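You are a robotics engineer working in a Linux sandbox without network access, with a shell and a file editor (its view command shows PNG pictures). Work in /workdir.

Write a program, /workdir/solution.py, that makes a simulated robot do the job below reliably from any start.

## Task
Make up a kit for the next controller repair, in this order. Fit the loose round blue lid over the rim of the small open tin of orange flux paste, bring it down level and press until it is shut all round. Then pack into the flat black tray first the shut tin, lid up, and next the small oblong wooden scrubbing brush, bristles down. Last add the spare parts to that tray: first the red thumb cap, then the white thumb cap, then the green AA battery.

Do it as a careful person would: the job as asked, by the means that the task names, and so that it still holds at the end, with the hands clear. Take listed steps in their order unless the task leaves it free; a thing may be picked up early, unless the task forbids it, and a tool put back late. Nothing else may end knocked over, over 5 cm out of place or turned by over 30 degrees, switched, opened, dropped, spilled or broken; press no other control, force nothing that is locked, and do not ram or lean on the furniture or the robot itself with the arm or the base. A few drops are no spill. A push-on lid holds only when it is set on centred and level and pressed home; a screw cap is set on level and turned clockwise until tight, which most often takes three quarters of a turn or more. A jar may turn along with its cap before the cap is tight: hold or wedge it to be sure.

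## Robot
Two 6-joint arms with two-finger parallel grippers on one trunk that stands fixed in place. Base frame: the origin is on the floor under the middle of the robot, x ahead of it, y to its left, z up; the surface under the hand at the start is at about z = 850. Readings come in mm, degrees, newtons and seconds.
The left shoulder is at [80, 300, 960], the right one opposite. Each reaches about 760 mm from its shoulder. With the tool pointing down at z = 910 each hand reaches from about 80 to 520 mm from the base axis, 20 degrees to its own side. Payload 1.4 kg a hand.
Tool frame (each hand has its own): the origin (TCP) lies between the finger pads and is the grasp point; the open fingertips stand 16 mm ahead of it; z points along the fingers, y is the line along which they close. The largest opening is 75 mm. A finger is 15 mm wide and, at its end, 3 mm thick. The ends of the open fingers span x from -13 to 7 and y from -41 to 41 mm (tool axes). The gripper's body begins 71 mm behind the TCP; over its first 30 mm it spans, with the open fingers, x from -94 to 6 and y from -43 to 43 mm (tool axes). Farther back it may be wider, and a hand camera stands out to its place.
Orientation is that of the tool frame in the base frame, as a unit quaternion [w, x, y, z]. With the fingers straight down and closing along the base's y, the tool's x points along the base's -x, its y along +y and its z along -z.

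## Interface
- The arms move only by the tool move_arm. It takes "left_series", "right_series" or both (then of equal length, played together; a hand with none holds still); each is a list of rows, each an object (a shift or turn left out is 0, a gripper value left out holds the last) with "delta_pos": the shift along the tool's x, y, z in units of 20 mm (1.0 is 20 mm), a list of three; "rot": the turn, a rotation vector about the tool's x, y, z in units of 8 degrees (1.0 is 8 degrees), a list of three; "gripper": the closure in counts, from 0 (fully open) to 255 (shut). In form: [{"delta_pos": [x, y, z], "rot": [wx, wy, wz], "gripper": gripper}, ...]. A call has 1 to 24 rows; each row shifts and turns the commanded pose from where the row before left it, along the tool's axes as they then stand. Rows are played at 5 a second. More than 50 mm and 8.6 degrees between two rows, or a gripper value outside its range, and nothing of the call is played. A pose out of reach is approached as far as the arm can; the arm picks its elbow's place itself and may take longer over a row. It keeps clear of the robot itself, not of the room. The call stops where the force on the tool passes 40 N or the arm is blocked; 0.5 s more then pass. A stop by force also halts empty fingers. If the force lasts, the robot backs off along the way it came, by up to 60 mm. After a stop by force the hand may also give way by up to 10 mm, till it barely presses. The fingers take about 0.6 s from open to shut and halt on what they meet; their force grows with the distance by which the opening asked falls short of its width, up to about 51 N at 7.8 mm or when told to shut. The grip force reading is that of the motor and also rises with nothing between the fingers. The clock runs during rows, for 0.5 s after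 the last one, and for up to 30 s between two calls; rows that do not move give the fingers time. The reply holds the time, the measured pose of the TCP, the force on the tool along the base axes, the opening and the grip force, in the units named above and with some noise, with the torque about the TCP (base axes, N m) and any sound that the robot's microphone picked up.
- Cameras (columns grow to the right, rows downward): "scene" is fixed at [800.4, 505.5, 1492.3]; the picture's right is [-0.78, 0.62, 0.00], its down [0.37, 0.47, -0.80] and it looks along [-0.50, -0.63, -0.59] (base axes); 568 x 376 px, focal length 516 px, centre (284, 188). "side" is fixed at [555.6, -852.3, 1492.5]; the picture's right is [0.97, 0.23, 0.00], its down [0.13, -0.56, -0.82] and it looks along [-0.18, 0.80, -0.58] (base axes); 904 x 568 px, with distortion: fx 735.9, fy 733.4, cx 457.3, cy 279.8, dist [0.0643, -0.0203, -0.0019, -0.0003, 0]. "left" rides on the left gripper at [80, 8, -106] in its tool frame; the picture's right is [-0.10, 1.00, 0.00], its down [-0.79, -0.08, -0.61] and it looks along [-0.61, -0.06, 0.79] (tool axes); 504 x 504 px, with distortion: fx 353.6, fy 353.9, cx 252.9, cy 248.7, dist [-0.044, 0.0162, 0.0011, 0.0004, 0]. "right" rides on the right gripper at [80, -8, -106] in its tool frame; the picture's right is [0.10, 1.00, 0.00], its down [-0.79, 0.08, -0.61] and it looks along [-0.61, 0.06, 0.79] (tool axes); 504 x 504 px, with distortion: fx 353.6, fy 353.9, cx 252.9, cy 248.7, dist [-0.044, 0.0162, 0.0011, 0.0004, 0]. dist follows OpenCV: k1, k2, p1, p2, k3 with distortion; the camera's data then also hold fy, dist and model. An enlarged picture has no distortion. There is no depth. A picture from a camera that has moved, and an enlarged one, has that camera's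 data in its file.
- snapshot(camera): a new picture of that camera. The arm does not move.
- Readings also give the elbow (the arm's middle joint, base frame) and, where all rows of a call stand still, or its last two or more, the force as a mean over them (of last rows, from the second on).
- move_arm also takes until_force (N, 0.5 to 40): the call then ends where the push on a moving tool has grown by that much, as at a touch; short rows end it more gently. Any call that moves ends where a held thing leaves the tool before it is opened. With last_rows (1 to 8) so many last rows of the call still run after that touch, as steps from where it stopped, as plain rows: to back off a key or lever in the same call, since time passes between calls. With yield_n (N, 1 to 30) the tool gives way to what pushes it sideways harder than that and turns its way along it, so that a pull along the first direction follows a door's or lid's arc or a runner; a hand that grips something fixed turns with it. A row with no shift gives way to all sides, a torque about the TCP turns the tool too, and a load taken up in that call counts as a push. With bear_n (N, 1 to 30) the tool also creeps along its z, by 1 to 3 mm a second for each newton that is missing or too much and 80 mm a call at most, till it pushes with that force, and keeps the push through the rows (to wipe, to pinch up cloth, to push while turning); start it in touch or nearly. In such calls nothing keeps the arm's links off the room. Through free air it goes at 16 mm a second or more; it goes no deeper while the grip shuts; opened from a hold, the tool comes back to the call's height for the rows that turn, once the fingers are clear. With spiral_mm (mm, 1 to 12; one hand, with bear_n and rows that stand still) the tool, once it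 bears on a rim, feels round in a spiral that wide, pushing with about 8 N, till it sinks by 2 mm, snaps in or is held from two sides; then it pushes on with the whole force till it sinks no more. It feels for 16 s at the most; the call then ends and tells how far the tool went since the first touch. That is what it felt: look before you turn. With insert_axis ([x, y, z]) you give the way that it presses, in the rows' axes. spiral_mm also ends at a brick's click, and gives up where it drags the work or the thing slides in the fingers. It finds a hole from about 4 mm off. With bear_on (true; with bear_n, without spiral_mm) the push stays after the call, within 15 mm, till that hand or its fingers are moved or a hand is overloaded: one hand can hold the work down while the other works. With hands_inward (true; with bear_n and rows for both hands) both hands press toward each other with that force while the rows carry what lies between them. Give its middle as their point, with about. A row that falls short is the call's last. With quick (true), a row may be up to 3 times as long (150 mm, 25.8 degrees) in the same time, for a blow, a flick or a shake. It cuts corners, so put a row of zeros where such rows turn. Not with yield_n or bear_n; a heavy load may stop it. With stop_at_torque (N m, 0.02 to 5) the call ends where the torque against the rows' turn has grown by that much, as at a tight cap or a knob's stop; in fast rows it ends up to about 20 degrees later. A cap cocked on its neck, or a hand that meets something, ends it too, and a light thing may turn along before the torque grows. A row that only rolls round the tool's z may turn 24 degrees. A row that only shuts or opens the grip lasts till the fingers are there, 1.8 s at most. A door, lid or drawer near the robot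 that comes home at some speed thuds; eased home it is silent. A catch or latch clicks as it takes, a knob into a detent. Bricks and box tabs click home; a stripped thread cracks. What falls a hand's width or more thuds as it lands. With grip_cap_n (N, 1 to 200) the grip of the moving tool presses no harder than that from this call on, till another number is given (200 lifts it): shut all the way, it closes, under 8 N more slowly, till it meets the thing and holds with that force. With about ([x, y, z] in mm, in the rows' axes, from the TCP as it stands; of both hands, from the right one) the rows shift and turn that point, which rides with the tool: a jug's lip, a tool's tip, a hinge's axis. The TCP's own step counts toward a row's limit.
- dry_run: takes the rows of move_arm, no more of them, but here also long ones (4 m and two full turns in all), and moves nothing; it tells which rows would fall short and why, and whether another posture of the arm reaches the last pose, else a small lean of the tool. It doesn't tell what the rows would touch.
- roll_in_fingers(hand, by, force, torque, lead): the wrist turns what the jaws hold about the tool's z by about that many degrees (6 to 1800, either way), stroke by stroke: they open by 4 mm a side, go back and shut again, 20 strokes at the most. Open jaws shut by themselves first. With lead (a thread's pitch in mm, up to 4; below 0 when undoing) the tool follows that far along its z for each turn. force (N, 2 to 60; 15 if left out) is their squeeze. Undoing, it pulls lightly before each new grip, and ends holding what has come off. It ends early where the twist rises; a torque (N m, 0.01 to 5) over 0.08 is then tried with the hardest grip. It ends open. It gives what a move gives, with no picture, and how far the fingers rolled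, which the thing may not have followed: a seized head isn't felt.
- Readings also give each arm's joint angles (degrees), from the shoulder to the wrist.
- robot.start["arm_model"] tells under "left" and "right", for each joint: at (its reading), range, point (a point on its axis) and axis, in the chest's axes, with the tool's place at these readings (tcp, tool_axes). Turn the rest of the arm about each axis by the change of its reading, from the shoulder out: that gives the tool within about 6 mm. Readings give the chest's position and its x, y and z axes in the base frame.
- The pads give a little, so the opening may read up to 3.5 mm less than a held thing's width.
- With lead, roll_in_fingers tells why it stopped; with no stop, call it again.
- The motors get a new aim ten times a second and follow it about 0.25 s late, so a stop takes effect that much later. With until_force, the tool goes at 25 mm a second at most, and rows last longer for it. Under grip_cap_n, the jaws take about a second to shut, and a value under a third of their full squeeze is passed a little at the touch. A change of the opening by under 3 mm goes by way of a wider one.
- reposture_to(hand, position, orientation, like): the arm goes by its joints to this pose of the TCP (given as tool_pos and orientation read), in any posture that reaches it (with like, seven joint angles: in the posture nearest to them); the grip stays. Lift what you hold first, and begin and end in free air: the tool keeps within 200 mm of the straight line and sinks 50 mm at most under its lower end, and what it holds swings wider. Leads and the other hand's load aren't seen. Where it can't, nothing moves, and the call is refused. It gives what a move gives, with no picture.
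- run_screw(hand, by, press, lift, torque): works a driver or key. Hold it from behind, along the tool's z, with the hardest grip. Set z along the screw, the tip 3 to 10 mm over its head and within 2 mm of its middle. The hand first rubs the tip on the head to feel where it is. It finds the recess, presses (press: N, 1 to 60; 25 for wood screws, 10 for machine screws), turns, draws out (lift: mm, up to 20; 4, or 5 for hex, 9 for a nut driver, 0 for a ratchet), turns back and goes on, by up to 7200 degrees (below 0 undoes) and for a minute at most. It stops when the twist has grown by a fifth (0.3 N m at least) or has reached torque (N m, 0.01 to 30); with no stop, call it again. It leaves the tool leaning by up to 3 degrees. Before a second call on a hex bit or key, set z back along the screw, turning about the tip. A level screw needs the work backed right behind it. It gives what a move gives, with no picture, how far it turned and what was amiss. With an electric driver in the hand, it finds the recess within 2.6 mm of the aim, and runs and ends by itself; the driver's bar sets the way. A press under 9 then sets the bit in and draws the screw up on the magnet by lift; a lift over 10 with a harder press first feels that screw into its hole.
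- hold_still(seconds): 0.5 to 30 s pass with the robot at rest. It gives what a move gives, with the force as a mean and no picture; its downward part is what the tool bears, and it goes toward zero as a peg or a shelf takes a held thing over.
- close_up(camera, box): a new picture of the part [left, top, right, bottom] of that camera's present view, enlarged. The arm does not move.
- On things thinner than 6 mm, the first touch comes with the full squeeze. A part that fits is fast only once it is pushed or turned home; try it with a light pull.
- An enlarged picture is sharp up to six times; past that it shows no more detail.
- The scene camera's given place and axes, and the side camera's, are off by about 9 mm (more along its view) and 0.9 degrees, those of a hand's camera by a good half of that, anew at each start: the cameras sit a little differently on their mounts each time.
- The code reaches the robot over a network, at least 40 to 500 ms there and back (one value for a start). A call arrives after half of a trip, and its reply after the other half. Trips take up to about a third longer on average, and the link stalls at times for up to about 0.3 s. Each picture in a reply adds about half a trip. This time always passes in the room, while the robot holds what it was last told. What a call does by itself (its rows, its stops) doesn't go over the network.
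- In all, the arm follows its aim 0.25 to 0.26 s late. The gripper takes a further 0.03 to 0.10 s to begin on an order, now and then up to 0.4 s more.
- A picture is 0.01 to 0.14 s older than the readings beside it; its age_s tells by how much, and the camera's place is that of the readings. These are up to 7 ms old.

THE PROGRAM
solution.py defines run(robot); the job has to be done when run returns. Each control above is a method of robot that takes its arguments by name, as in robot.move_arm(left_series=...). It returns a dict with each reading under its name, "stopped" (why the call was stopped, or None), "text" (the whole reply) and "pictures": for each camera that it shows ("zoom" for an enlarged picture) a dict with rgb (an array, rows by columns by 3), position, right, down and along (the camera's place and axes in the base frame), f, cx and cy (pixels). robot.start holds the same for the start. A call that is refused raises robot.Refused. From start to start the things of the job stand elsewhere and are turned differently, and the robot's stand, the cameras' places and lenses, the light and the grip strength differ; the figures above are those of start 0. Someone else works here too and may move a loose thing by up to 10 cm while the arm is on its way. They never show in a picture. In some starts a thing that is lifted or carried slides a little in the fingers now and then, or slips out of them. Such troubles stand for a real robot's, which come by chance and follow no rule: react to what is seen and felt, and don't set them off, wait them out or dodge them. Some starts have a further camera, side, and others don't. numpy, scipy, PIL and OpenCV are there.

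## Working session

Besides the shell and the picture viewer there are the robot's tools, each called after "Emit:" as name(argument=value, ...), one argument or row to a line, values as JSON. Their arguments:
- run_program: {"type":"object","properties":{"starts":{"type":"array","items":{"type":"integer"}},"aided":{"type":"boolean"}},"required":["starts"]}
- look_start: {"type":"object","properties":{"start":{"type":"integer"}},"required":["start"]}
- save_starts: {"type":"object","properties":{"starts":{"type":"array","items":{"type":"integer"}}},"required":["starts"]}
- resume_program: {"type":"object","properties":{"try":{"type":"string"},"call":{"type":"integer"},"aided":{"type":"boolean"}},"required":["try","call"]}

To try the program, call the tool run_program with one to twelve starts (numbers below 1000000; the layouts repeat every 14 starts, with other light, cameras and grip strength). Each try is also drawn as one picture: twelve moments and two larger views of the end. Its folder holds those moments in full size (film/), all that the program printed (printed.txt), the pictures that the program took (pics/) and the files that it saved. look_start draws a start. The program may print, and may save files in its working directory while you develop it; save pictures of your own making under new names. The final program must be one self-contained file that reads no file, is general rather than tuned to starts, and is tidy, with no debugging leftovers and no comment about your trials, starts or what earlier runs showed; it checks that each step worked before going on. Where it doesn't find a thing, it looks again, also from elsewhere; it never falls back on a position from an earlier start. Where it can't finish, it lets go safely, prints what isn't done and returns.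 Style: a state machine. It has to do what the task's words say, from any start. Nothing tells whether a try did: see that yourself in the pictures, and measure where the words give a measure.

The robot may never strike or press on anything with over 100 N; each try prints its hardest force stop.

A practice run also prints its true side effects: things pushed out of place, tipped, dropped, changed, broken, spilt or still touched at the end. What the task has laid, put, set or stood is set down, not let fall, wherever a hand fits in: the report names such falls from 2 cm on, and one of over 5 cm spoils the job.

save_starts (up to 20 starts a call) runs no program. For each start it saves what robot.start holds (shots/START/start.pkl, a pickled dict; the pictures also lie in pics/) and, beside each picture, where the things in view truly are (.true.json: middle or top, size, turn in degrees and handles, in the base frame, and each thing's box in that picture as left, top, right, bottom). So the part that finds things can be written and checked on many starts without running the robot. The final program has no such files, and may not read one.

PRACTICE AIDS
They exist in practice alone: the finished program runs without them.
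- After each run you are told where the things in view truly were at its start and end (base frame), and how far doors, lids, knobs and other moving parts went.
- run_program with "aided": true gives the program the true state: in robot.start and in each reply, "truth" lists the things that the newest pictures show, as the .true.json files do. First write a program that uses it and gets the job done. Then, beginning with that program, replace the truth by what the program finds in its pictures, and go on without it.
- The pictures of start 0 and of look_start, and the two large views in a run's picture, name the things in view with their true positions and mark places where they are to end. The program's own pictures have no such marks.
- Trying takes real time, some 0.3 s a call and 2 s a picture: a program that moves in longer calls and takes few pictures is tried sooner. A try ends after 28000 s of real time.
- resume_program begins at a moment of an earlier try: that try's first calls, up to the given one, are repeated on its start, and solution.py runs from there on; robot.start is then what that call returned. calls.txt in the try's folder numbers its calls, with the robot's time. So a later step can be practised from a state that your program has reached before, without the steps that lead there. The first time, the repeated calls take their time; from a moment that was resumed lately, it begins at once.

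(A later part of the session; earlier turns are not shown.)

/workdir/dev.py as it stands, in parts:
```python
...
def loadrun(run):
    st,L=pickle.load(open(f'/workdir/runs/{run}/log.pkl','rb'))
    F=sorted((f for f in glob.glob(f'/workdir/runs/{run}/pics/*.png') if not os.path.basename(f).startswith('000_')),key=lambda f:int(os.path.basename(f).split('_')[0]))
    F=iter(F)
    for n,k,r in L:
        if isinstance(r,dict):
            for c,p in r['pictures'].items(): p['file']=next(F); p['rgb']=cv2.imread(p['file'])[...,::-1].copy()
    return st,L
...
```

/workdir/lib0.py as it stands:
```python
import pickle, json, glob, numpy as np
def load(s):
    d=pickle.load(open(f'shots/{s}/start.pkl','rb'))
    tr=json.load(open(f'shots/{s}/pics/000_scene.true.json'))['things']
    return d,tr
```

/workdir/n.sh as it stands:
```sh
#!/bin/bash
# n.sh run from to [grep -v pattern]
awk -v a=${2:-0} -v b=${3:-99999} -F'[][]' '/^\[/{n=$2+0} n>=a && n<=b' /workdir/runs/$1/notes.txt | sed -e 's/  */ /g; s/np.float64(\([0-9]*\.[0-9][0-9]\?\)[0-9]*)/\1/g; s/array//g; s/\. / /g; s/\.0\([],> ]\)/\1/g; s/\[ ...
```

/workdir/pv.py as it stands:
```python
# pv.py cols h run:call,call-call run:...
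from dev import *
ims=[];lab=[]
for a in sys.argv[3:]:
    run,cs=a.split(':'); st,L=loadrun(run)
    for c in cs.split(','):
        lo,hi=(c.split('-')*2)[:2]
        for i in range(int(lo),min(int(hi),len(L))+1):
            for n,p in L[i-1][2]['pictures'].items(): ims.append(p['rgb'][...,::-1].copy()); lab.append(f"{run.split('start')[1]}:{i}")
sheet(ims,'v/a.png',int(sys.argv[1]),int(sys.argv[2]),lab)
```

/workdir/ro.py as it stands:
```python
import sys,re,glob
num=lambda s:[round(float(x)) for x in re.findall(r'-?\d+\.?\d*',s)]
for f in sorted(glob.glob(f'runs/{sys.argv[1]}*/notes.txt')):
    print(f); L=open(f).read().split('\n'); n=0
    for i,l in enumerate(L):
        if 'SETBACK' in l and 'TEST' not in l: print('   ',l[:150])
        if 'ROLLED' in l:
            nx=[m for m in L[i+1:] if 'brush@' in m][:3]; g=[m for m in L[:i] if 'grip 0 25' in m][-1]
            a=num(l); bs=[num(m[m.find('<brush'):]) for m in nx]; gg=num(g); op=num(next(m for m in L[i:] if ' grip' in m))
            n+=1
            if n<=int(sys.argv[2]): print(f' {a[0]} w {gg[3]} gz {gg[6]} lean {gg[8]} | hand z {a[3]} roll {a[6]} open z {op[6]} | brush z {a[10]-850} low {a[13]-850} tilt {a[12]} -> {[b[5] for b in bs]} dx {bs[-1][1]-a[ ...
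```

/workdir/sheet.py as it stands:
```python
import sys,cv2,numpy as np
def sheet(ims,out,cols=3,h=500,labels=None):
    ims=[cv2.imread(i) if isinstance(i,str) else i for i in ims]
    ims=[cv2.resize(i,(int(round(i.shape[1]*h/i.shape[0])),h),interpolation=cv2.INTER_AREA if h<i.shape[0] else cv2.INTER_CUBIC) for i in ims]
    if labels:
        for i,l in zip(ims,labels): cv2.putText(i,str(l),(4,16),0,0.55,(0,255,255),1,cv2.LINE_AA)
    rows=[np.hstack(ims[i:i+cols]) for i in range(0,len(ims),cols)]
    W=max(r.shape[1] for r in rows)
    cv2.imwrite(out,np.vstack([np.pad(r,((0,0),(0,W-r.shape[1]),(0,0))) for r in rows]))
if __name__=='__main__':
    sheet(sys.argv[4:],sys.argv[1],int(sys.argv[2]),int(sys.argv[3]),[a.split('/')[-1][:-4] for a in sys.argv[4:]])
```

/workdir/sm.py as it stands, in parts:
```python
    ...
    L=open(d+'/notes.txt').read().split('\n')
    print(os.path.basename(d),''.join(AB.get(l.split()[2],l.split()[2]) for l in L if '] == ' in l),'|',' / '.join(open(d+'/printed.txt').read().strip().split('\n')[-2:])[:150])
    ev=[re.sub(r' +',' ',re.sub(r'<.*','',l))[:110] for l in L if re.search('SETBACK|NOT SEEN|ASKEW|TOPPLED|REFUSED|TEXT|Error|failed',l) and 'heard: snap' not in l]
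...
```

Emit:
run_program(
  starts=[3,4,5],
  aided=true,
)

```text
start 3: the program ran to its end; ended at 486 s after 264 calls; force stops 0; side effects: none; picture: runs/026_start3/film.png
truly, at the start (base frame, mm): flux tin middle [512.0, -178.0, 859.0], turned 131.0 degrees; board tray top [570.0, -20.0, 852.0], turned -90.0 degrees; board brush middle [510.0, -286.0, 867.0], turned 7.0 degrees; spare thumb cap middle [458.0, 118.0, 859.0], turned -40.0 degrees; spare thumb cap middle [368.0, 77.0, 859.0], turned 70.0 degrees; aa battery middle [371.0, 19.0, 857.0], turned -139.0 degrees; flux tin lid middle [420.0, -160.0, 854.0], turned -90.0 degrees; insulating tape middle [420.0, -90.0, 859.0], turned -90.0 degrees; rubber stamp middle [615.0, 335.0, 889.0], turned -90.0 degrees; sponge middle [600.0, 170.0, 866.0]; repair ticket middle [587.0, 450.0, 850.0], turned -90.0 degrees; ink pad middle [700.0, 445.0, 858.0], turned -90.0 degrees; scrap tray middle [720.0, 250.0, 867.0], turned -90.0 degrees; worn joystick module middle [723.0, 272.0, 863.0], turned -90.0 degrees; new joystick module middle [696.0, 160.0, 863.0], turned -90.0 degrees; worn joystick module middle [723.0, 233.0, 863.0], turned -50.0 degrees
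truly, at the end (base frame, mm): flux tin middle [512.0, -174.0, 859.0], turned 130.0 degrees; board tray top [570.0, -20.0, 852.0], turned -90.0 degrees; board brush middle [481.0, -374.0, 867.0], turned -76.0 degrees; spare thumb cap middle [458.0, 118.0, 859.0], turned -40.0 degrees; spare thumb cap middle [368.0, 77.0, 859.0], turned 70.0 degrees; aa battery middle [371.0, 19.0, 857.0], turned -139.0 degrees; flux tin lid middle [420.0, -160.0, 854.0], turned -90.0 degrees; insulating tape middle [420.0, -90.0, 859.0], turned -90.0 degrees; repair ticket middle [587.0, 450.0, 850.0], turned -90.0 degrees; flux brush middle [768.0, -300.0, 855.0], turned -88.0 degrees; tweezers middle [641.0, -668.0, 853.0], turned -90.0 degrees; rubber stamp middle [615.0, 335.0, 889.0], turned -90.0 degrees; pry tool middle [666.0, -655.0, 852.0], turned -94.0 degrees; tweezers leg middle [646.0, -670.0, 853.0], turned to -0.0 degrees (shut 0.0, open 4.0); board tray middle [570.0, -20.0, 856.0], turned -90.0 degrees; screw tray middle [774.0, -548.0, 854.0], turned -90.0 degrees
truly, parts that move: flux remover spray trigger turns from 0 (shut) to 20 (open) degrees: -0 at the start, -0 to -0 on the way, -0 at the end; tweezers leg turns from 0 (shut) to 4 (open) degrees: -0 at the start, -0 to -0 on the way, -0 at the end
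GRASP: the right arm was stopped: stopped in row 7 (right hand): the held thing left the tool; the commanded pose is now the measured one
ROLL_BRUSH: the right arm was stopped: stopped in row 3 (right hand): the held thing left the tool; the commanded pose is now the measured one
ROLL_BRUSH: the right arm was stopped: stopped in row 21 (right hand): the held thing left the tool; the commanded pose is now the measured one
calls 264 pics 80 cpu 39

start 4: the program ran to its end; ended at 423 s after 223 calls; force stops 0; side effects: none; picture: runs/026_start4/film.png
truly, at the start (base frame, mm): flux tin middle [477.0, -274.0, 859.0], turned 25.0 degrees; board tray top [620.0, -20.0, 852.0], turned -90.0 degrees; board brush middle [659.0, -245.0, 867.0], turned 143.0 degrees; spare thumb cap middle [494.0, 144.0, 859.0], turned -91.0 degrees; spare thumb cap middle [438.0, 111.0, 859.0], turned 124.0 degrees; aa battery middle [393.0, 39.0, 857.0], turned -154.0 degrees; rubber stamp middle [665.0, 335.0, 889.0], turned -90.0 degrees; sponge middle [650.0, 170.0, 866.0]; repair ticket middle [637.0, 450.0, 850.0], turned -90.0 degrees; ink pad middle [750.0, 445.0, 858.0], turned -90.0 degrees; new joystick module middle [746.0, 160.0, 863.0], turned -90.0 degrees; scrap tray middle [770.0, 250.0, 867.0], turned -90.0 degrees; worn joystick module middle [773.0, 272.0, 863.0], turned -90.0 degrees; worn joystick module middle [773.0, 233.0, 863.0], turned -50.0 degrees; board tray middle [620.0, -20.0, 856.0], turned -90.0 degrees; new joystick module middle [746.0, 122.0, 863.0], turned -90.0 degrees
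truly, at the end (base frame, mm): flux tin middle [477.0, -274.0, 859.0], turned 25.0 degrees; board tray top [620.0, -20.0, 852.0], turned -90.0 degrees; board brush middle [474.0, -499.0, 867.0], turned -148.0 degrees; spare thumb cap middle [494.0, 144.0, 859.0], turned -91.0 degrees; spare thumb cap middle [438.0, 111.0, 859.0], turned 124.0 degrees; aa battery middle [393.0, 39.0, 857.0], turned -154.0 degrees; tweezers middle [691.0, -668.0, 853.0], turned -90.0 degrees; tweezers leg middle [696.0, -670.0, 853.0], turned to -0.0 degrees (shut 0.0, open 4.0); pry tool middle [716.0, -655.0, 852.0], turned -94.0 degrees; flux tin lid middle [470.0, -160.0, 854.0], turned -90.0 degrees; repair ticket middle [637.0, 450.0, 850.0], turned -90.0 degrees; screw tray middle [824.0, -548.0, 854.0], turned -90.0 degrees; insulating tape middle [470.0, -90.0, 859.0], turned -90.0 degrees; rubber stamp middle [665.0, 335.0, 889.0], turned -90.0 degrees; flux brush middle [818.0, -300.0, 855.0], turned -88.0 degrees
truly, parts that move: tweezers leg turns from 0 (shut) to 4 (open) degrees: -0 at the start, -0 to -0 on the way, -0 at the end; flux remover spray trigger turns from 0 (shut) to 20 (open) degrees: -0 at the start, -0 to -0 on the way, -0 at the end; ultrasonic cleaner start button slides from 0 (shut) to 2 (open) mm: -0 at the start, -0 to -0 on the way, -0 at the end
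ROLL_BRUSH: the right arm was stopped: stopped in row 7 (right hand): the held thing left the tool; the commanded pose is now the measured one
calls 223 pics 73 cpu 31

start 5: the program ran to its end; ended at 409 s after 226 calls; force stops 0; side effects: none; picture: runs/026_start5/film.png
truly, at the start (base frame, mm): flux tin middle [541.0, -320.0, 859.0], turned 152.0 degrees; board tray top [610.0, -3.0, 852.0], turned 2.0 degrees; board brush middle [697.0, -262.0, 867.0], turned 19.0 degrees; spare thumb cap middle [562.0, 125.0, 859.0], turned -149.0 degrees; spare thumb cap middle [450.0, 86.0, 859.0], turned -87.0 degrees; aa battery middle [474.0, -3.0, 857.0], turned 144.0 degrees; rubber stamp middle [665.0, 335.0, 889.0], turned -90.0 degrees; sponge middle [650.0, 170.0, 866.0]; repair ticket middle [637.0, 450.0, 850.0], turned -90.0 degrees; ink pad middle [750.0, 445.0, 858.0], turned -90.0 degrees; board tray middle [610.0, -3.0, 856.0], turned 2.0 degrees; new joystick module middle [746.0, 160.0, 863.0], turned -90.0 degrees; scrap tray middle [770.0, 250.0, 867.0], turned -90.0 degrees; new joystick module middle [746.0, 122.0, 863.0], turned -90.0 degrees; insulating tape middle [470.0, -90.0, 859.0], turned -90.0 degrees; tweezers middle [691.0, -668.0, 853.0], turned -90.0 degrees
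truly, at the end (base frame, mm): flux tin middle [541.0, -320.0, 859.0], turned 152.0 degrees; board tray top [610.0, -3.0, 852.0], turned 2.0 degrees; board brush middle [516.0, -559.0, 867.0], turned 31.0 degrees; spare thumb cap middle [562.0, 125.0, 859.0], turned -149.0 degrees; spare thumb cap middle [450.0, 86.0, 859.0], turned -87.0 degrees; aa battery middle [474.0, -3.0, 857.0], turned 144.0 degrees; tweezers middle [691.0, -668.0, 853.0], turned -90.0 degrees; tweezers leg middle [696.0, -670.0, 853.0], turned to -0.0 degrees (shut 0.0, open 4.0); pry tool middle [716.0, -655.0, 852.0], turned -94.0 degrees; flux tin lid middle [470.0, -160.0, 854.0], turned -90.0 degrees; repair ticket middle [637.0, 450.0, 850.0], turned -90.0 degrees; screw tray middle [824.0, -548.0, 854.0], turned -90.0 degrees; insulating tape middle [470.0, -90.0, 859.0], turned -90.0 degrees; flux brush middle [818.0, -300.0, 855.0], turned -88.0 degrees; rubber stamp middle [665.0, 335.0, 889.0], turned -90.0 degrees; brass wool tip cleaner middle [888.0, -538.0, 870.0], turned -90.0 degrees
truly, parts that move: tweezers leg turns from 0 (shut) to 4 (open) degrees: -0 at the start, -0 to -0 on the way, -0 at the end; flux remover spray trigger turns from 0 (shut) to 20 (open) degrees: -0 at the start, -0 to -0 on the way, -0 at the end
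GRASP: the right arm was stopped: stopped in row 7 (right hand): the held thing left the tool; the commanded pose is now the measured one
calls 226 pics 74 cpu 30
```

```bash
cd /workdir && python3 ro.py 026 9; grep -h "rolling slack" runs/026*/notes.txt | head -8
```

```text
runs/026_start3/notes.txt
    [33] SETBACK the right arm was stopped: stopped in row 7 (right hand): the held thing left the tool; the commanded pose is now the measured one <brush
    [50] SETBACK the right arm was stopped: stopped in row 3 (right hand): the held thing left the tool; the commanded pose is now the measured one <brush
 79 w 27 gz 28 lean 25 | hand z 25 roll 67 open z 27 | brush z 23 low -1 tilt 113 -> [98, 90, 90] dx -9
 109 w 33 gz 29 lean 25 | hand z 25 roll 66 open z 27 | brush z 22 low -2 tilt 24 -> [15, 0, 0] dx -9
 139 w 36 gz 21 lean 25 | hand z 21 roll 61 open z 27 | brush z 21 low -4 tilt 61 -> [62, 77, 77] dx -6
    [170] SETBACK the right arm was stopped: stopped in row 21 (right hand): the held thing left the tool; the commanded pose is now the measured one <bru
 192 w 35 gz 27 lean 25 | hand z 24 roll -62 open z 27 | brush z 22 low -2 tilt 21 -> [12, 0, 0] dx -5
 223 w 35 gz 23 lean 25 | hand z 20 roll -69 open z 28 | brush z 20 low -3 tilt 68 -> [63, 77, 77] dx -6
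 256 w 33 gz 27 lean 25 | hand z 23 roll 69 open z 28 | brush z 22 low -1 tilt 19 -> [14, 0, 0] dx -7
runs/026_start4/notes.txt
 36 w 36 gz 18 lean 45 | hand z 22 roll -66 open z 31 | brush z 21 low -3 tilt 65 -> [54, 70, 77] dx -14
    [64] SETBACK the right arm was stopped: stopped in row 7 (right hand): the held thing left the tool; the commanded pose is now the measured one <brush
 86 w 33 gz 30 lean 35 | hand z 26 roll 66 open z 29 | brush z 22 low -2 tilt 22 -> [14, 0, 0] dx -7
 119 w 35 gz 22 lean 40 | hand z 23 roll 62 open z 30 | brush z 21 low -4 tilt 62 -> [61, 77, 77] dx -6
 156 w 35 gz 29 lean 35 | hand z 26 roll -62 open z 30 | brush z 21 low -1 tilt 20 -> [14, 0, 0] dx -3
 185 w 35 gz 20 lean 35 | hand z 25 roll 69 open z 33 | brush z 22 low -2 tilt 68 -> [52, 72, 90] dx -12
 215 w 34 gz 28 lean 35 | hand z 28 roll -70 open z 33 | brush z 22 low -2 tilt 22 -> [23, 0, 0] dx -8
runs/026_start5/notes.txt
 41 w 35 gz 25 lean 45 | hand z 25 roll -66 open z 33 | brush z 20 low -4 tilt 67 -> [65, 90, 90] dx -5
 67 w 33 gz 29 lean 35 | hand z 28 roll 67 open z 31 | brush z 22 low -2 tilt 22 -> [13, 0, 0] dx -6
    [91] SETBACK the right arm was stopped: stopped in row 7 (right hand): the held thing left the tool; the commanded pose is now the measured one <brush
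 118 w 35 gz 19 lean 31 | hand z 25 roll -62 open z 29 | brush z 23 low -4 tilt 63 -> [62, 77, 77] dx -3
 155 w 35 gz 30 lean 36 | hand z 26 roll 62 open z 31 | brush z 21 low -1 tilt 16 -> [9, 0, 0] dx -4
 184 w 36 gz 23 lean 35 | hand z 24 roll 69 open z 34 | brush z 21 low -3 tilt 69 -> [54, 90, 90] dx -10
 218 w 34 gz 28 lean 35 | hand z 27 roll -70 open z 36 | brush z 22 low -2 tilt 20 -> [180, 180, 180] dx 27
[48]   rolling slack 70.63 72.24
[70]   rolling slack 70.58 72.19
[102]   rolling slack 70.61 72.23
[134]   rolling slack 73.86 75.51
[168]   rolling slack 73.86 75.51
[184]   rolling slack 74.08 75.72
[218]   rolling slack 67.58 69.14
[250]   rolling slack 68.17 69.70
```

```bash
cd /workdir && W=230 ./n.sh 026_start3 26 54; echo; W=230 ./n.sh 026_start3 162 174;  echo; W=230 ./n.sh 026_start4 58 68; echo; W=230 ./n.sh 026_start5 84 95
```

```text
[26] move right [512.3 -290.6 46.1 6.6 25 0] off [0.8 1.5 -1.2 0.1 0.2 -0] F [-2 -0.9 -1.6] w 69.90
[27] move right [512.3 -290.6 25.1 6.6 25 0] off [-0.2 1 -0.4 0.1 0.3 0.3] F [-0.2 1 1.3] w 69.90
[28] move right [512.3 -290.6 22.1 6.6 25 0] off [-0.9 1.1 -1.2 0.2 -0.2 0.2] F [-7.2 -0.9 0.1] w 69.90
[29] move right [512.3 -290.6 22.1 6.6 25 0] off [0.6 0.8 -1 0.1 0 -0] F [-1.6 0.1 0] w 69.90
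[30] move right [512.3 -290.6 22.1 6.6 25 0] off [1.2 -0.4 0.7 -0.4 0.1 -0] F [-1.8 -0.1 -0.9] w 69.90
[31] grip 0 25 -> 35.70 [513.7 -290.6 23 6.2 25.1 -0]
[32] load (([1  0.1 -0.3 0.2 -0.6 0.3]) 0.15 ([513.2 -290.9 -0.5 6.5]) 0.7) <brush@32 [510 -287 867] yaw 7 tilt 0 z [850 884]>
[33] TEXT stopped in row 7 (right hand): the held thing left the tool; the commanded pose is now the measured one ['stopped in row 7 (right hand): the held thing left the tool; the commanded pose is now the measured one']
[33] SETBACK the right arm was stopped: stopped in row 7 (right hand): the held thing left the tool; the commanded pose is now the measured one <brush@33 [498 -227 867] yaw 5 tilt 180 z [850 884]>
[33] == RECOVER brush
[35] grip 75.00 30 -> 75.10 [514.5 -290.8 64.4 6.2 24.9 -0]
[35] == FIND_NEXT brush
[36] move right [459.3 -292.2 130 1.1 15 0] off [0.6 -0.7 -0.5 0.1 0.1 0.1] F [-1.4 -0.6 -2.1] w 75.10
[38] lie 0 0.48 -0.01
[38] lie 90 1.19 -0.00
[38] lie 90 1.18 -0.26
[38] lie 180 0.79 0.26
[38] lie 180 1.38 0.06
[38] seen TOPPLED brush [504.9 -227.1 17.5] 4.09 [-0 0 -1.] <brush@38 [498 -227 867] yaw 5 tilt 180 z [850 884]>
[38] == APPROACH brush
[38] plan 4.45 [('right' 25 4)] [0 0 22.1 -0 25 0]
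[38] slack 97.46 hindrance 2.80
[39] move right [504.9 -227.1 65.6 4.1 25 0] off [-1.4 0.4 -1.4 -0.2 -0.4 0] F [0.6 -0.1 1.6] w 75.10
[41] lie 0 0.67 -0.01
[41] lie 180 0.57 0.36
[41] seen TOPPLED brush [502.6 -229.5 17.5] 5.06 [-0 -0 -1.] <brush@41 [498 -227 867] yaw 5 tilt 180 z [850 884]>
[41] == GRASP brush
[42] grip 69.60 30 -> 69.90 [503.2 -226.4 63.5 3.9 24.5 0]
[43] move right [502.6 -229.5 52.6 5.1 25 0] off [0.4 0.9 -0.3 -0.4 0 -0.1] F [5.7 2 0.6] w 69.90
[44] move right [502.6 -229.5 31.6 5.1 25 0] off [1 0.6 1.3 0.3 0.4 -0] F [-0.5 0.5 1.8] w 69.90
[45] move right [502.6 -229.5 28.6 5.1 25 0] off [0.6 -0.6 -1.2 -0 -0.2 0.1] F [-2.1 0.3 0.5] w 69.90
[46] move right [502.6 -229.5 28.6 5.1 25 0] off [0.6 -0.9 -3 -0 0.2 -0] F [3.8 0.9 -0.8] w 69.90
[47] move right [502.6 -229.5 28.6 5.1 25 0] off [-1.3 0.8 -3 0.1 -0.2 0.1] F [-0.3 0.4 -2] w 69.90
[48] grip 0 25 -> 27.10 [501.4 -229.5 29.1 5 24.8 -0]
[48] == ROLL_BRUSH brush
[48] rolling slack 70.63 72.24
[49] move right [501.4 -229.5 65.6 5 24.8 -0] off [-1.6 -0.4 -4.9 0.1 -0.6 -0.1] F [4.6 1.9 -2.9] w 27.70
[50] TEXT stopped in row 3 (right hand): the held thing left the tool; the commanded pose is now the measured one ['stopped in row 3 (right hand): the held thing left the tool; the commanded pose is now the measured one']
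[50] SETBACK the right arm was stopped: stopped in row 3 (right hand): the held thing left the tool; the commanded pose is now the measured one <brush@50 [494 -222 867] yaw -14 tilt 180 z [850 884]>
[50] == RECOVER brush
[52] grip 75.00 30 -> 74.90 [500.2 -229.7 63.7 5.1 24.6 -0.1]
[52] == FIND_NEXT brush
[53] move right [447.2 -238.4 130 9 15 0] off [0.8 -1 -2.4 -0.1 -0.2 0] F [-0.6 1.1 -1.9] w 74.90

[163] lie 0 0.89 -0.01
[163] lie 0 1.23 -0.02
[163] lie 90 0.33 -0.38
[163] lie 90 0.42 -0.36
[163] lie 90 0.39 0.06
[163] lie 90 0.51 0.06
[163] lie 90 0.51 0.05
[163] lie 180 0.79 -0.31
[163] seen TOPPLED brush [485.2 -371.2 17.5] 103.99 [-1 -0.2 0] <brush@163 [479 -357 867] yaw -76 tilt 77 z [846 889]>
[163] == GRASP brush
[164] grip 69.60 30 -> 69.40 [485.3 -368.2 64.8 -73.7 24.7 -0]
[165] move right [485.2 -371.2 52.6 -71 25 0] off [0.6 -0.3 0.5 -0.1 -0.1 -0] F [5.1 -0.8 -0.2] w 69.40
[166] move right [485.2 -371.2 31.6 -71 25 0] off [-0.2 1.3 1.1 0.1 0 -0] F [1.7 -0.5 1.2] w 69.40
[167] move right [485.2 -371.2 28.6 -71 25 0] off [-0.6 -0.5 -0.6 -0 -0 0.1] F [-0.2 0.1 1.7] w 69.40
[168] grip 0 25 -> 35.30 [483.1 -371.2 25.9 -70.8 24.7 -0.2]
[168] == ROLL_BRUSH brush
[168] rolling slack 73.86 75.51
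[169] move right [483.1 -371.2 62.4 -70.8 24.7 -0.2] off [0.8 0.1 -3 0 -0.2 -0.1] F [-1.4 -0.4 -2.7] w 34.00
[170] TEXT stopped in row 21 (right hand): the held thing left the tool; the commanded pose is now the measured one ['stopped in row 21 (right hand): the held thing left the tool; the commanded pose is now the measured one']
[170] SETBACK the right arm was stopped: stopped in row 21 (right hand): the held thing left the tool; the commanded pose is now the measured one <brush@170 [478 -376 867] yaw 5 tilt 77 z [846 889]>
[170] == RECOVER brush
[172] grip 75.00 30 -> 74.90 [481.8 -377.1 63.4 -6.6 25.5 -31.4]
[172] == FIND_NEXT brush
[173] move right [427.8 -376.3 130 -11.7 15 0] off [1.4 0.9 -0.5 0.4 -0.2 -0.1] F [0.5 0.4 -1.9] w 74.90

[58] grip 69.60 30 -> 70.00 [469.6 -463.1 66.7 22.6 40.1 0.2]
[59] move right [472.2 -463.9 53.3 23.1 40 0] off [-2.5 2.1 1 0.3 -0.1 0.3] F [0.5 -0.4 0.9] w 70.00
[60] move right [472.2 -463.9 53.3 23.1 40 0] off [1 -0 -0.4 -0 0.2 -0] F [-1.3 0.9 -0.1] w 70.00
[61] move right [472.2 -463.9 32.3 23.1 40 0] off [-0.8 0 -0.7 -0 0.1 -0] F [0.5 -0.3 1.8] w 70.00
[62] move right [472.2 -463.9 29.3 23.1 40 0] off [0.7 -0.4 -1 0 -0 -0.1] F [-2.5 1.5 1.2] w 70.00
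[63] grip 0 25 -> 35.80 [473.1 -464.9 28.6 23.4 40.1 -0.4]
[63] == ROLL_BRUSH brush
[63] rolling slack 81.08 82.36
[64] TEXT stopped in row 7 (right hand): the held thing left the tool; the commanded pose is now the measured one ['stopped in row 7 (right hand): the held thing left the tool; the commanded pose is now the measured one']
[64] SETBACK the right arm was stopped: stopped in row 7 (right hand): the held thing left the tool; the commanded pose is now the measured one <brush@64 [465 -461 868] yaw -156 tilt 90 z [850 886]>
[64] == RECOVER brush
[66] grip 75.00 30 -> 74.50 [474.1 -465.4 63.3 23.3 39.8 -0.5]
[66] == FIND_NEXT brush
[67] move right [422.9 -445.5 130 -21.8 15 0] off [-0.1 0.4 -1.4 -0 -0.1 0] F [-4.4 0.8 -2.3] w 74.50

[84] move right [490.2 -479.4 46.6 -78.6 35 0] off [-0.5 -0.4 0.7 0.2 0.1 -0.2] F [-0.5 -1.1 2.3] w 69.80
[85] move right [490.2 -479.4 25.6 -78.6 35 0] off [0.6 0.2 1.2 -0.1 0.2 0.2] F [-0.2 0.4 1.5] w 69.80
[86] move right [490.2 -479.4 22.6 -78.6 35 0] off [-2.1 -0.6 -3.4 -0.2 -0.2 -0.2] F [-4.4 1.4 0.4] w 69.80
[87] move right [490.2 -479.4 22.6 -78.6 35 0] off [-0.8 0.7 -2 0.1 -0.1 -0.2] F [0.2 -0.3 -0.3] w 69.80
[88] move right [490.2 -479.4 22.6 -78.6 35 0] off [0.2 -0.7 0.4 -0.1 -0.1 -0] F [-1.5 0.8 -1.8] w 69.80
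[89] grip 0 25 -> 35.40 [491.6 -480 23.8 -78.7 35 0.2]
[90] load None <brush@90 [500 -477 867] yaw -78 tilt 0 z [850 884]>
[91] TEXT stopped in row 7 (right hand): the held thing left the tool; the commanded pose is now the measured one ['stopped in row 7 (right hand): the held thing left the tool; the commanded pose is now the measured one']
[91] SETBACK the right arm was stopped: stopped in row 7 (right hand): the held thing left the tool; the commanded pose is now the measured one <brush@91 [503 -475 867] yaw -81 tilt 0 z [850 884]>
[91] == RECOVER brush
[93] grip 75.00 30 -> 74.90 [491.6 -479.8 65.8 -78.6 34.9 0.1]
[93] == FIND_NEXT brush
[94] move right [439.9 -457.8 130 -22.5 15 0] off [-0.2 0.2 -0.4 -0.3 0.1 0] F [-6.5 3.7 -4.1] w 74.90
```

```bash
cd /workdir && grep -c "left the tool" runs/0{16,17,18,19,20,21,22,23,24,25,26}_*/printed.txt | grep -v ":0" | sed 's/runs\///; s/\/printed.txt//' | tr '\n' ' '; ls -d runs/0{16,17,18,19,20,21}_* | wc -l
```

```text
016_start12:2 017_start21:2 018_start24:1 019_start14:1 020_start7:2 021_start44:1 021_start49:2 022_start3:1 023_start3:1 024_start2:1 024_start3:1 024_start4:1 026_start3:3 026_start4:1 026_start5:1 60
```

```bash
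cd /workdir && W=170 ./n.sh 023_start2 255 335 "move|plan|slack| grip" | head -90; cat e43.py
```

```text
[255] ROLLED [480.5 -460.1 32.3 -111.1 -0.2 74] <brush@255 [483 -456 882] yaw -73 tilt 12 z [855 909]>
[260] == FIND_NEXT brush
[264] lie 0 0.44 -0.07
[264] lie 90 0.50 -0.36
[264] lie 90 0.49 0.11
[264] lie 180 0.42 0.26
[264] seen TOPPLED brush [549 -427 17.5] 107.48 [-0 -0 -1.] <brush@264 [546 -434 867] yaw -74 tilt 180 z [850 884]>
[264] == APPROACH brush
[267] lie 0 1.04 0.06
[267] lie 90 0.74 -0.28
[267] lie 90 1.16 -0.21
[267] lie 90 0.73 -0.01
[267] lie 90 1.13 0.03
[267] lie 180 0.57 -0.36
[267] lie 180 1.33 0.29
[267] seen TOPPLED brush [544.2 -428.9 17.5] 97.46 [-0 -0 -1.] <brush@267 [546 -434 867] yaw -74 tilt 180 z [850 884]>
[267] == APPROACH brush
[270] lie 0 1.16 -0.02
[270] lie 90 1.19 -0.01
[270] lie 90 1.25 -0.14
[270] lie 180 1.04 -0.05
[270] lie 180 1.24 0.19
[270] seen TOPPLED brush [563.6 -432.5 17.5] 134.19 [0 0 -1.] <brush@270 [546 -434 867] yaw -74 tilt 180 z [850 884]>
[270] == APPROACH brush
[273] lie 0 1.26 0.00
[273] lie 90 0.80 -0.28
[273] lie 90 0.84 0.05
[273] lie 180 1.32 0.23
[273] seen TOPPLED brush [549.5 -430.8 17.5] 106.34 [-0 -0 -1.] <brush@273 [546 -434 867] yaw -74 tilt 180 z [850 884]>
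[273] == APPROACH brush
[276] lie 180 1.19 0.39
[276] lie 180 1.34 -0.09
[276] seen TOPPLED brush [546.4 -431.9 17.5] 98.62 [-0 0 -1.] <brush@276 [546 -434 867] yaw -74 tilt 180 z [850 884]>
[276] == APPROACH brush
[278] seen TOPPLED brush [605.5 -606 17.5] 88.62 [-1 0 -0.] <brush@278 [546 -434 867] yaw -74 tilt 180 z [850 884]>
[278] == APPROACH brush
[282] lie 0 0.80 -0.13
[282] lie 90 0.94 -0.36
[282] lie 90 0.97 -0.01
[282] seen TOPPLED brush [598.6 -676.9 17.5] 61.51 [-0.9 0.5 0] <brush@282 [546 -434 867] yaw -74 tilt 180 z [850 884]>
[282] == APPROACH brush
[282] SETBACK the brush is out of reach <brush@282 [546 -434 867] yaw -74 tilt 180 z [850 884]>
[282] == RECOVER brush
[284] == FIND_NEXT brush
[287] examine failed brush [598.6 -676.9 6.5 -118.5] <brush@287 [546 -434 867] yaw -74 tilt 180 z [850 884]>
[287] NOT SEEN brush <brush@287 [546 -434 867] yaw -74 tilt 180 z [850 884]>
[293] examine failed brush [598.6 -676.9 6.5 -118.5] <brush@293 [546 -434 867] yaw -74 tilt 180 z [850 884]>
[294] lie 0 0.53 -0.04
[294] lie 90 0.70 -0.37
[294] lie 90 0.66 0.07
[294] lie 180 0.50 0.18
[294] seen TOPPLED brush [549.6 -426.6 17.5] 106.75 [-0 -0 -1.] <brush@294 [546 -434 867] yaw -74 tilt 180 z [850 884]>
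[294] == APPROACH brush
[297] lie 0 1.43 0.13
[297] lie 180 1.24 -0.07
[297] lie 180 1.31 0.31
[297] seen TOPPLED brush [545 -428.8 17.5] 99.63 [-0 0 -1.] <brush@297 [546 -434 867] yaw -74 tilt 180 z [850 884]>
[297] == APPROACH brush
[300] lie 0 0.91 0.11
[300] lie 90 0.94 -0.29
[300] lie 90 0.96 -0.03
[300] lie 180 1.11 0.45
[300] lie 180 1.17 -0.25
[300] seen TOPPLED brush [550.3 -433.9 17.5] 105.68 [-0 0 -1.] <brush@300 [546 -434 867] yaw -74 tilt 180 z [850 884]>
[300] == APPROACH brush
[303] lie 180 1.18 -0.06
[303] seen TOPPLED brush [581.2 -524.4 17.5] 67.43 [0 0 -1.] <brush@303 [546 -434 867] yaw -74 tilt 180 z [850 884]>
[303] == APPROACH brush
[306] lie 0 1.43 -0.08
[306] lie 90 1.03 -0.15
[306] examine failed brush [580.5 -500.3 29.6 92.8] <brush@306 [546 -434 867] yaw -74 tilt 180 z [850 884]>
[306] NOT SEEN brush <brush@306 [546 -434 867] yaw -74 tilt 180 z [850 884]>
[306] == FIND_NEXT brush
[311] lie 0 1.11 -0.06
[311] lie 90 0.92 -0.34
[311] lie 90 0.90 0.02
[311] lie 180 1.07 0.09
[311] seen TOPPLED brush [551.3 -428.8 17.5] 101.51 [-0 -0 -1.] <brush@311 [546 -434 867] yaw -74 tilt 180 z [850 884]>
[311] == APPROACH brush
[314] lie 180 1.29 -0.05
[314] lie 180 1.36 0.34
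[314] seen TOPPLED brush [557 -429.9 17.5] 121.04 [-0 0 -1.] <brush@314 [546 -434 867] yaw -74 tilt 180 z [850 884]>
[314] == APPROACH brush
[318] lie 180 1.26 -0.10
[318] seen TOPPLED brush [575 -560.5 17.5] 99.00 [-0 0 -1.] <brush@318 [546 -434 867] yaw -74 tilt 180 z [850 884]>
[318] == APPROACH brush
[322] lie 0 1.24 -0.07
[322] examine failed brush [587.2 -551.5 11.1 116.1] <brush@322 [546 -434 867] yaw -74 tilt 180 z [850 884]>
[322] NOT SEEN brush <brush@322 [546 -434 867] yaw -74 tilt 180 z [850 884]>
[322] == FIND_NEXT brush
from e41 import *
import dev
from multiprocessing import Pool
def ev(v,guess):
    got=[]; dev.note=lambda *a: got.append(a[1:]); p=lie_of_brush(v,guess)
    up=min([m-3*e for t,m,e in got if t<45],default=9); dn=min([m-3*e for t,m,e in got if t>45],default=9)
    return dn-up,p,sorted(got,key=lambda g:g[1]-3*g[2])
def one(r): return ev(view_of(r),r['guess'])
def fmt(g): return [f'{t} {m:.2f}/{e:.2f}' for t,m,e in g[:4]]
TIP={'021_start44':[141,145,174,179,182,212,223,249,255,260,267,300,304,328,337,343,350,359,362,403,409],
     '020_start13':[145,149,152,158,163,170,174,177,209,365],'020_start7':[252,256,263,292,296,300,306,311,315,320,349,354,359,364]}
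def tip(a):
    v=raw(f'runs/{a[0]}/pics/{a[1]:03d}_zoom.png'); return ev(v,level_frame(*v.cast(v.extent/2,17)))
if __name__=='__main__':
    R=[r for r in records('01') if r['who']=='examine' and r['thing']=='brush' and norm(r['guess'][:2,3]-r['truth']['brush']['centre'][:2])<40]
    A=[(k,n) for k in TIP for n in TIP[k]]
    with Pool(2) as p: U=p.map(one,R); T=p.map(tip,A)
    o=np.argsort([u[0] for u in U]); print(len(R),'upright margins',np.percentile([u[0] for u in U],[0,1,2,5,10,25,50]).round(2).tolist())
    ims=[];lab=[]
    for i in o[:9]: print(label(R[i]),f'{U[i][0]:.2f}',fmt(U[i][2])); ims.append(drawb(view_of(R[i]),Sighting(U[i][1],0,0))); lab.append(label(R[i]))
    for a,t in zip(A,T): print(a[0][9:],a[1],f'{t[0]:.2f}',fmt(t[2])); ims.append(drawb(raw(f'runs/{a[0]}/pics/{a[1]:03d}_zoom.png'),Sighting(t[1],0,0))); lab.append(f'{a[0][9:]}:{a[1]}')
    sheet(ims,'v/a.png',9,200,lab)
```

```bash
cd /workdir && python3 - <<'E'
from dev import *
st,L=loadrun('024_start2')
last=None
for i,(n,k,r) in enumerate(L):
    if isinstance(r,str): continue
    for t in r.get('truth',[]):
        if t['name']=='board tray':
            p=t.get('centre',t.get('top'))[:2]
            if p!=last: print(i+1,p,t.get('yaw')); last=p
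E
cat dev.py
```

```text
1 [570.0, 30.0] -90.0
60 [569.0, 44.0] -89.0
61 [567.0, 75.0] -91.0
99 [567.0, 76.0] -91.0
import glob,pickle,os,sys
os.environ['OMP_NUM_THREADS']='1'
exec(compile(''.join(open(f).read() for f in sorted(glob.glob('/workdir/src/[a-y]_*.py'))),'prog','exec'))
np.set_printoptions(suppress=True,linewidth=200,precision=1)
from sheet import sheet
from lib0 import load
def picpose(p): return frame(p['position']-850*UP,Rotation.from_matrix(np.array([p['right'],p['down'],p['along']]).T).as_matrix())
def truths(tr):
    T={};caps=[RED_CAP,WHITE_CAP]
    for t in tr:
        k={'flux tin':TIN,'flux tin lid':LID,'insulating tape':TAPE,'board brush':BRUSH,'aa battery':BATTERY}.get(t['name'])
        if t['name']=='spare thumb cap' and caps: k=caps.pop(0)
        if t['name']=='board tray' and 'top' in t: T['tray']=level_frame(*t['top'][:2],0,t['yaw'])
        if k: T[k]=level_frame(*t['centre'][:2],t['foot_top_z'][0]-850,t['yaw'])
    return T
def note(*a): print(' '.join(f'{x:.2f}' if isinstance(x, (float, np.floating)) else str(x) for x in a))
def place_of(p): return np.r_[p[:3, 3], yaw_of(p)]
def tru(*a): return ''
def draw(view,thing=None,pose=None):
    im=np.clip(view.rgb[...,::-1],0,255).astype(np.uint8).copy()
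    cs=cv2.findContours(np.uint8(view.hidden>0),cv2.RETR_LIST,cv2.CHAIN_APPROX_SIMPLE)[0]; cv2.drawContours(im,cs,-1,(255,0,255),1)
    if pose is not None:
        for u in view.project(carry(pose,outline(thing,view,pose)[0])): cv2.circle(im,tuple(np.round(u).astype(int).tolist()),2,(0,255,0),-1)
    return im
def loadrun(run):
    st,L=pickle.load(open(f'/workdir/runs/{run}/log.pkl','rb'))
    F=sorted((f for f in glob.glob(f'/workdir/runs/{run}/pics/*.png') if not os.path.basename(f).startswith('000_')),key=lambda f:int(os.path.basename(f).split('_')[0]))
    F=iter(F)
    for n,k,r in L:
        if isinstance(r,dict):
            for c,p in r['pictures'].items(): p['file']=next(F); p['rgb']=cv2.imread(p['file'])[...,::-1].copy()
    return st,L
def scatter(x,y,xl,yl,title='',n=300):
    im=np.full((n,n,3),255,np.uint8); f=lambda a,b:(int((a-xl[0])/(xl[1]-xl[0])*n),int(n-(b-yl[0])/(yl[1]-yl[0])*n))
    for g in np.arange(-3,3.1,.5): cv2.line(im,f(xl[0],g),f(xl[1],g),(120,)*3 if g==0 else (220,)*3)
    cv2.line(im,f(0,yl[0]),f(0,yl[1]),(120,)*3); cv2.rectangle(im,(0,0),(n-1,n-1),(0,0,0))
    for i,(a,b) in enumerate(zip(x,y)): cv2.circle(im,f(a,b),2,(int(255-255*i/len(x)),0,int(255*i/len(x))),-1)
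    cv2.putText(im,title,(4,14),0,.45,(0,0,0),1,cv2.LINE_AA); return im
BYNAME={t.name:t for t in (LID,TIN,TAPE,*PACKING_ORDER)}
def records(*prefixes): return [r for a in prefixes for f in sorted(glob.glob(f'/workdir/views/{a}*.pkl')) for r in pickle.load(open(f,'rb'))]
def view_of(r):
    v=View(dict(r['pic'],rgb=cv2.imread(r['pic']['file'])[...,::-1]),r['pose'])
    for finger in both_fingers(np.vstack([FINGER_OUTLINE,[[6,45,-72],[6,0,-72],[-60,0,-72]]]),r['opening']): v.hide(carry(r['hand'],finger),0.5)
    if r['load'] and r['who']!='check_load': v.hide(carry(r['load_pose'],BYNAME[r['load']].points),1.0)
    return v
def label(r): return f"{r['run'][1:3]}.{r['run'].split('start')[1]}:{r['call']}"
import collections
_LOG=[(0,0,collections.defaultdict(int))]
```

```bash
cd /workdir && python3 pv.py 5 330 023_start2:263-278; W=190 ./n.sh 024_start2 52 63; cat e41.py rp.py
```

```text
[52] move right [578.9 -196.2 25.6 68.6 35 0] off [-1.2 -1 -0.1 -0.3 -0.1 0.1] F [6 0 0.6] w 69.50
[53] move right [578.9 -196.2 22.6 68.6 35 0] off [0.3 0.8 1.8 0.2 0.1 -0.2] F [-9.9 0.8 0] w 69.50
[54] move right [578.9 -196.2 22.6 68.6 35 0] off [-0 -0.9 -0.3 -0.1 -0 0.2] F [-0.3 0.4 0.9] w 69.50
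[55] grip 0 25 -> 35.40 [577.3 -197.2 16.3 68.2 34.7 0.6]
[56] load (([0.9 1.2 -0.5 0.1 -0.6 -0.2]) 0 ([577.7 -194.6 -0.1 68.1]) 0.4) <brush@56 [576 -202 867] yaw 68 tilt 0 z [850 884]>
[57] move right [576.5 -197.3 59.8 68.3 34.7 0.6] off [0.9 -0.5 0.2 0.1 -0.2 0.1] F [-11.8 0.2 -2.9] w 35.40
[58] load (([0  0  -0.1 0.1 -0  -0.1]) 0 ([578.2 -194.9 43.6 68]) 0.4) <brush@58 [576 -203 911] yaw 68 tilt 0 z [894 928]>
[58] == CARRY brush
[59] TEXT None ["right hand out of reach approached as far as the arm can: row 12 (row 12: the arm can't take that pose from this posture; short by 9 mm and 3 degrees)"]
[60] move right [554.1 47 65 8.3 34.3 72.8] off [-9.9 -98.4 -36.3 34.5 18.1 -21.5] F [4.5 -0.9 3.8] w 35.40
[61] move right [554.1 47 65 8.3 34.3 72.8] off [-10.3 1.7 -19.1 -7.6 -7.9 -1.6] F [1.6 -0.5 0.7] w 35.40
[62] move right [554.1 47 65 8.3 34.3 72.8] off [-3.1 2.9 -4.4 -0.6 -0.7 -0.2] F [3.3 0.5 -3.9] w 35.40
[63] grip 75 30 -> 74.30 [551.3 49.4 60.5 7.6 33.5 72.7]
# tipped-brush test set from raw pictures
from dev import *
import json,time
def raw(f):
    p=json.load(open(f[:-4]+'.json')); p['rgb']=cv2.imread(f)[...,::-1]; p['position']=np.array(p['position']); return View(p,picpose(p))
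SET={'021_start44':[141,145,174,179,182,212,223,233,246,249,255,260,267,300,304,328,337,343,350,359,362,403,409],
     '020_start13':[145,149,152,158,163,170,174,177,209,365],'020_start7':[252,256,263,292,296,300,306,311,315,320,349,354,359,364]}
def cases():
    for run,ns in SET.items():
        for n in ns:
            s=[f for f in glob.glob(f'runs/{run}/pics/{n-1:03d}_*.png') if 'zoom' not in f]
            if s: yield f'{run[9:]}:{n}',raw(s[0]),raw(f'runs/{run}/pics/{n:03d}_zoom.png')
def hyps(view,guess):
    wood = BRUSH.points.mean(0)
    pixel = view.project(carry(guess, wood))
    guesses = [level_frame(*view.cast(pixel, height), yaw_of(guess)) @ inv(frame(wood, spin([-roll, 0, 0]))) for roll, height in ((0, 26), (90, 19), (-90, 19), (180, 10))]
    return [trace(BRUSH,view,g,[99,99,12,6,6,30]) for g in guesses]
def drawb(v,s):
    im=draw(v,BRUSH,s and s.pose)
    if s: cv2.polylines(im,[cv2.convexHull(v.project(carry(s.pose,BRISTLES)).astype(np.int32))],True,(0,0,255),2)
    return im
if __name__=='__main__':
    ims=[];lab=[]
    for name,snap,zoom in cases():
        c=candidates(BRUSH,snap,0,12)
        if not c: print(name,'no candidate'); ims.append(draw(zoom)); lab.append(name); continue
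        H=hyps(zoom,c[0].pose); t=time.time(); s=measure_brush(zoom,c[0].pose)
        print(name,f'cand {c[0].misfit:.2f}',[h and f'{h.misfit:.2f}/{bristle_evidence(zoom,h.pose):.2f}' for h in H],s and f'tilt {tilt_of(s.pose):.0f} z {carry(s.pose,17*UP)[2]:.0f}',f'{time.time()-t:.1f}s')
        ims.append(drawb(zoom,s)); lab.append(name)
    sheet(ims,'v/a.png',9,210,lab)
# rp.py RUN... : replay a run with the present sources; dump the calibrated views
from dev import *
import dev,copy
from multiprocessing import Pool
class Fake:
    class Refused(Exception): pass
    def __init__(s,run): s.start,s.L=loadrun(run); s.i=0; s.T={}; s.take(s.start)
    def take(s,r):
        tr=r.get('truth',[]); caps=[t for t in tr if t['name']=='spare thumb cap']
        if len(caps)==2: s.T['red thumb cap'],s.T['white thumb cap']=caps
        elif caps and 'red thumb cap' in s.T: s.T[min(('red thumb cap','white thumb cap'),key=lambda k:norm(np.subtract(s.T[k]['centre'],caps[0]['centre'])))]=caps[0]
        for t in tr:
            for k in {'flux tin':['open tin'],'flux tin lid':['blue lid','shut tin'],'insulating tape':['tape roll'],'board brush':['brush'],'aa battery':['battery'],'board tray':['tray']}.get(t['name'],[]): s.T[k]=t
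    def __getattr__(s,name):
        def call(**k):
            isgrip=lambda k:'grip_cap_n' in k
            if name=='move_arm' and not isgrip(k):
                if s.i>=len(s.L) or s.L[s.i][0]!='move_arm' or isgrip(s.L[s.i][1]): return s.last
            else:
                while s.L[s.i][0]=='move_arm' and not isgrip(s.L[s.i][1]) or name!='close_up' and s.L[s.i][0]=='close_up': s.i+=1
            n,kk,r=s.L[s.i]; s.i+=1
            assert n==name,(s.i,n,name)
            if n=='move_arm': s.last=r
            s.take(r); return r
        return call
def one(run):
    R=Fake(run); out=[]; dev.note=lambda *a:None
    job=Job(R); ctx=[]
    take=Arm.take
    def take2(self,picture):
        v=take(self,picture)
        f=sys._getframe(); names=[]
        while f: names.append((f.f_code.co_name,f.f_locals)); f=f.f_back
        who,loc=next((n,l) for n,l in names if n in('see','see_tray','examine','check_load'))
        st=[l['state'].name for n,l in names if n=='run' and 'state' in l][0]
        th=loc.get('thing') or self.load
        out.append(dict(run=run,call=R.i,who=who,state=st,side=self.side,pic={k:x for k,x in picture.items() if k!='rgb'},pose=v.pose,hand=self.pose,opening=self.opening,
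            thing=th and th.name,guess=loc.get('guess'),load=self.load and self.load.name,load_pose=self.load and self.load_pose,truth=dict(R.T),
            poses={t.name:p for t,p in job.bench.poses.items()},tray=job.bench.tray))
        return v
    Arm.take=take2
    try: job.run()
    except Exception as e: print(run,'stopped',repr(e))
    Arm.take=take
    os.makedirs('views',exist_ok=True); pickle.dump(out,open(f'views/{run}.pkl','wb')); return run,R.i,len(R.L),len(out)
if __name__=='__main__':
    runs=[os.path.basename(d) for a in sys.argv[1:] for d in sorted(glob.glob(f'runs/{a}*'))]
    with Pool(2) as p:
        for r in p.imap(one,runs): print(r)
```

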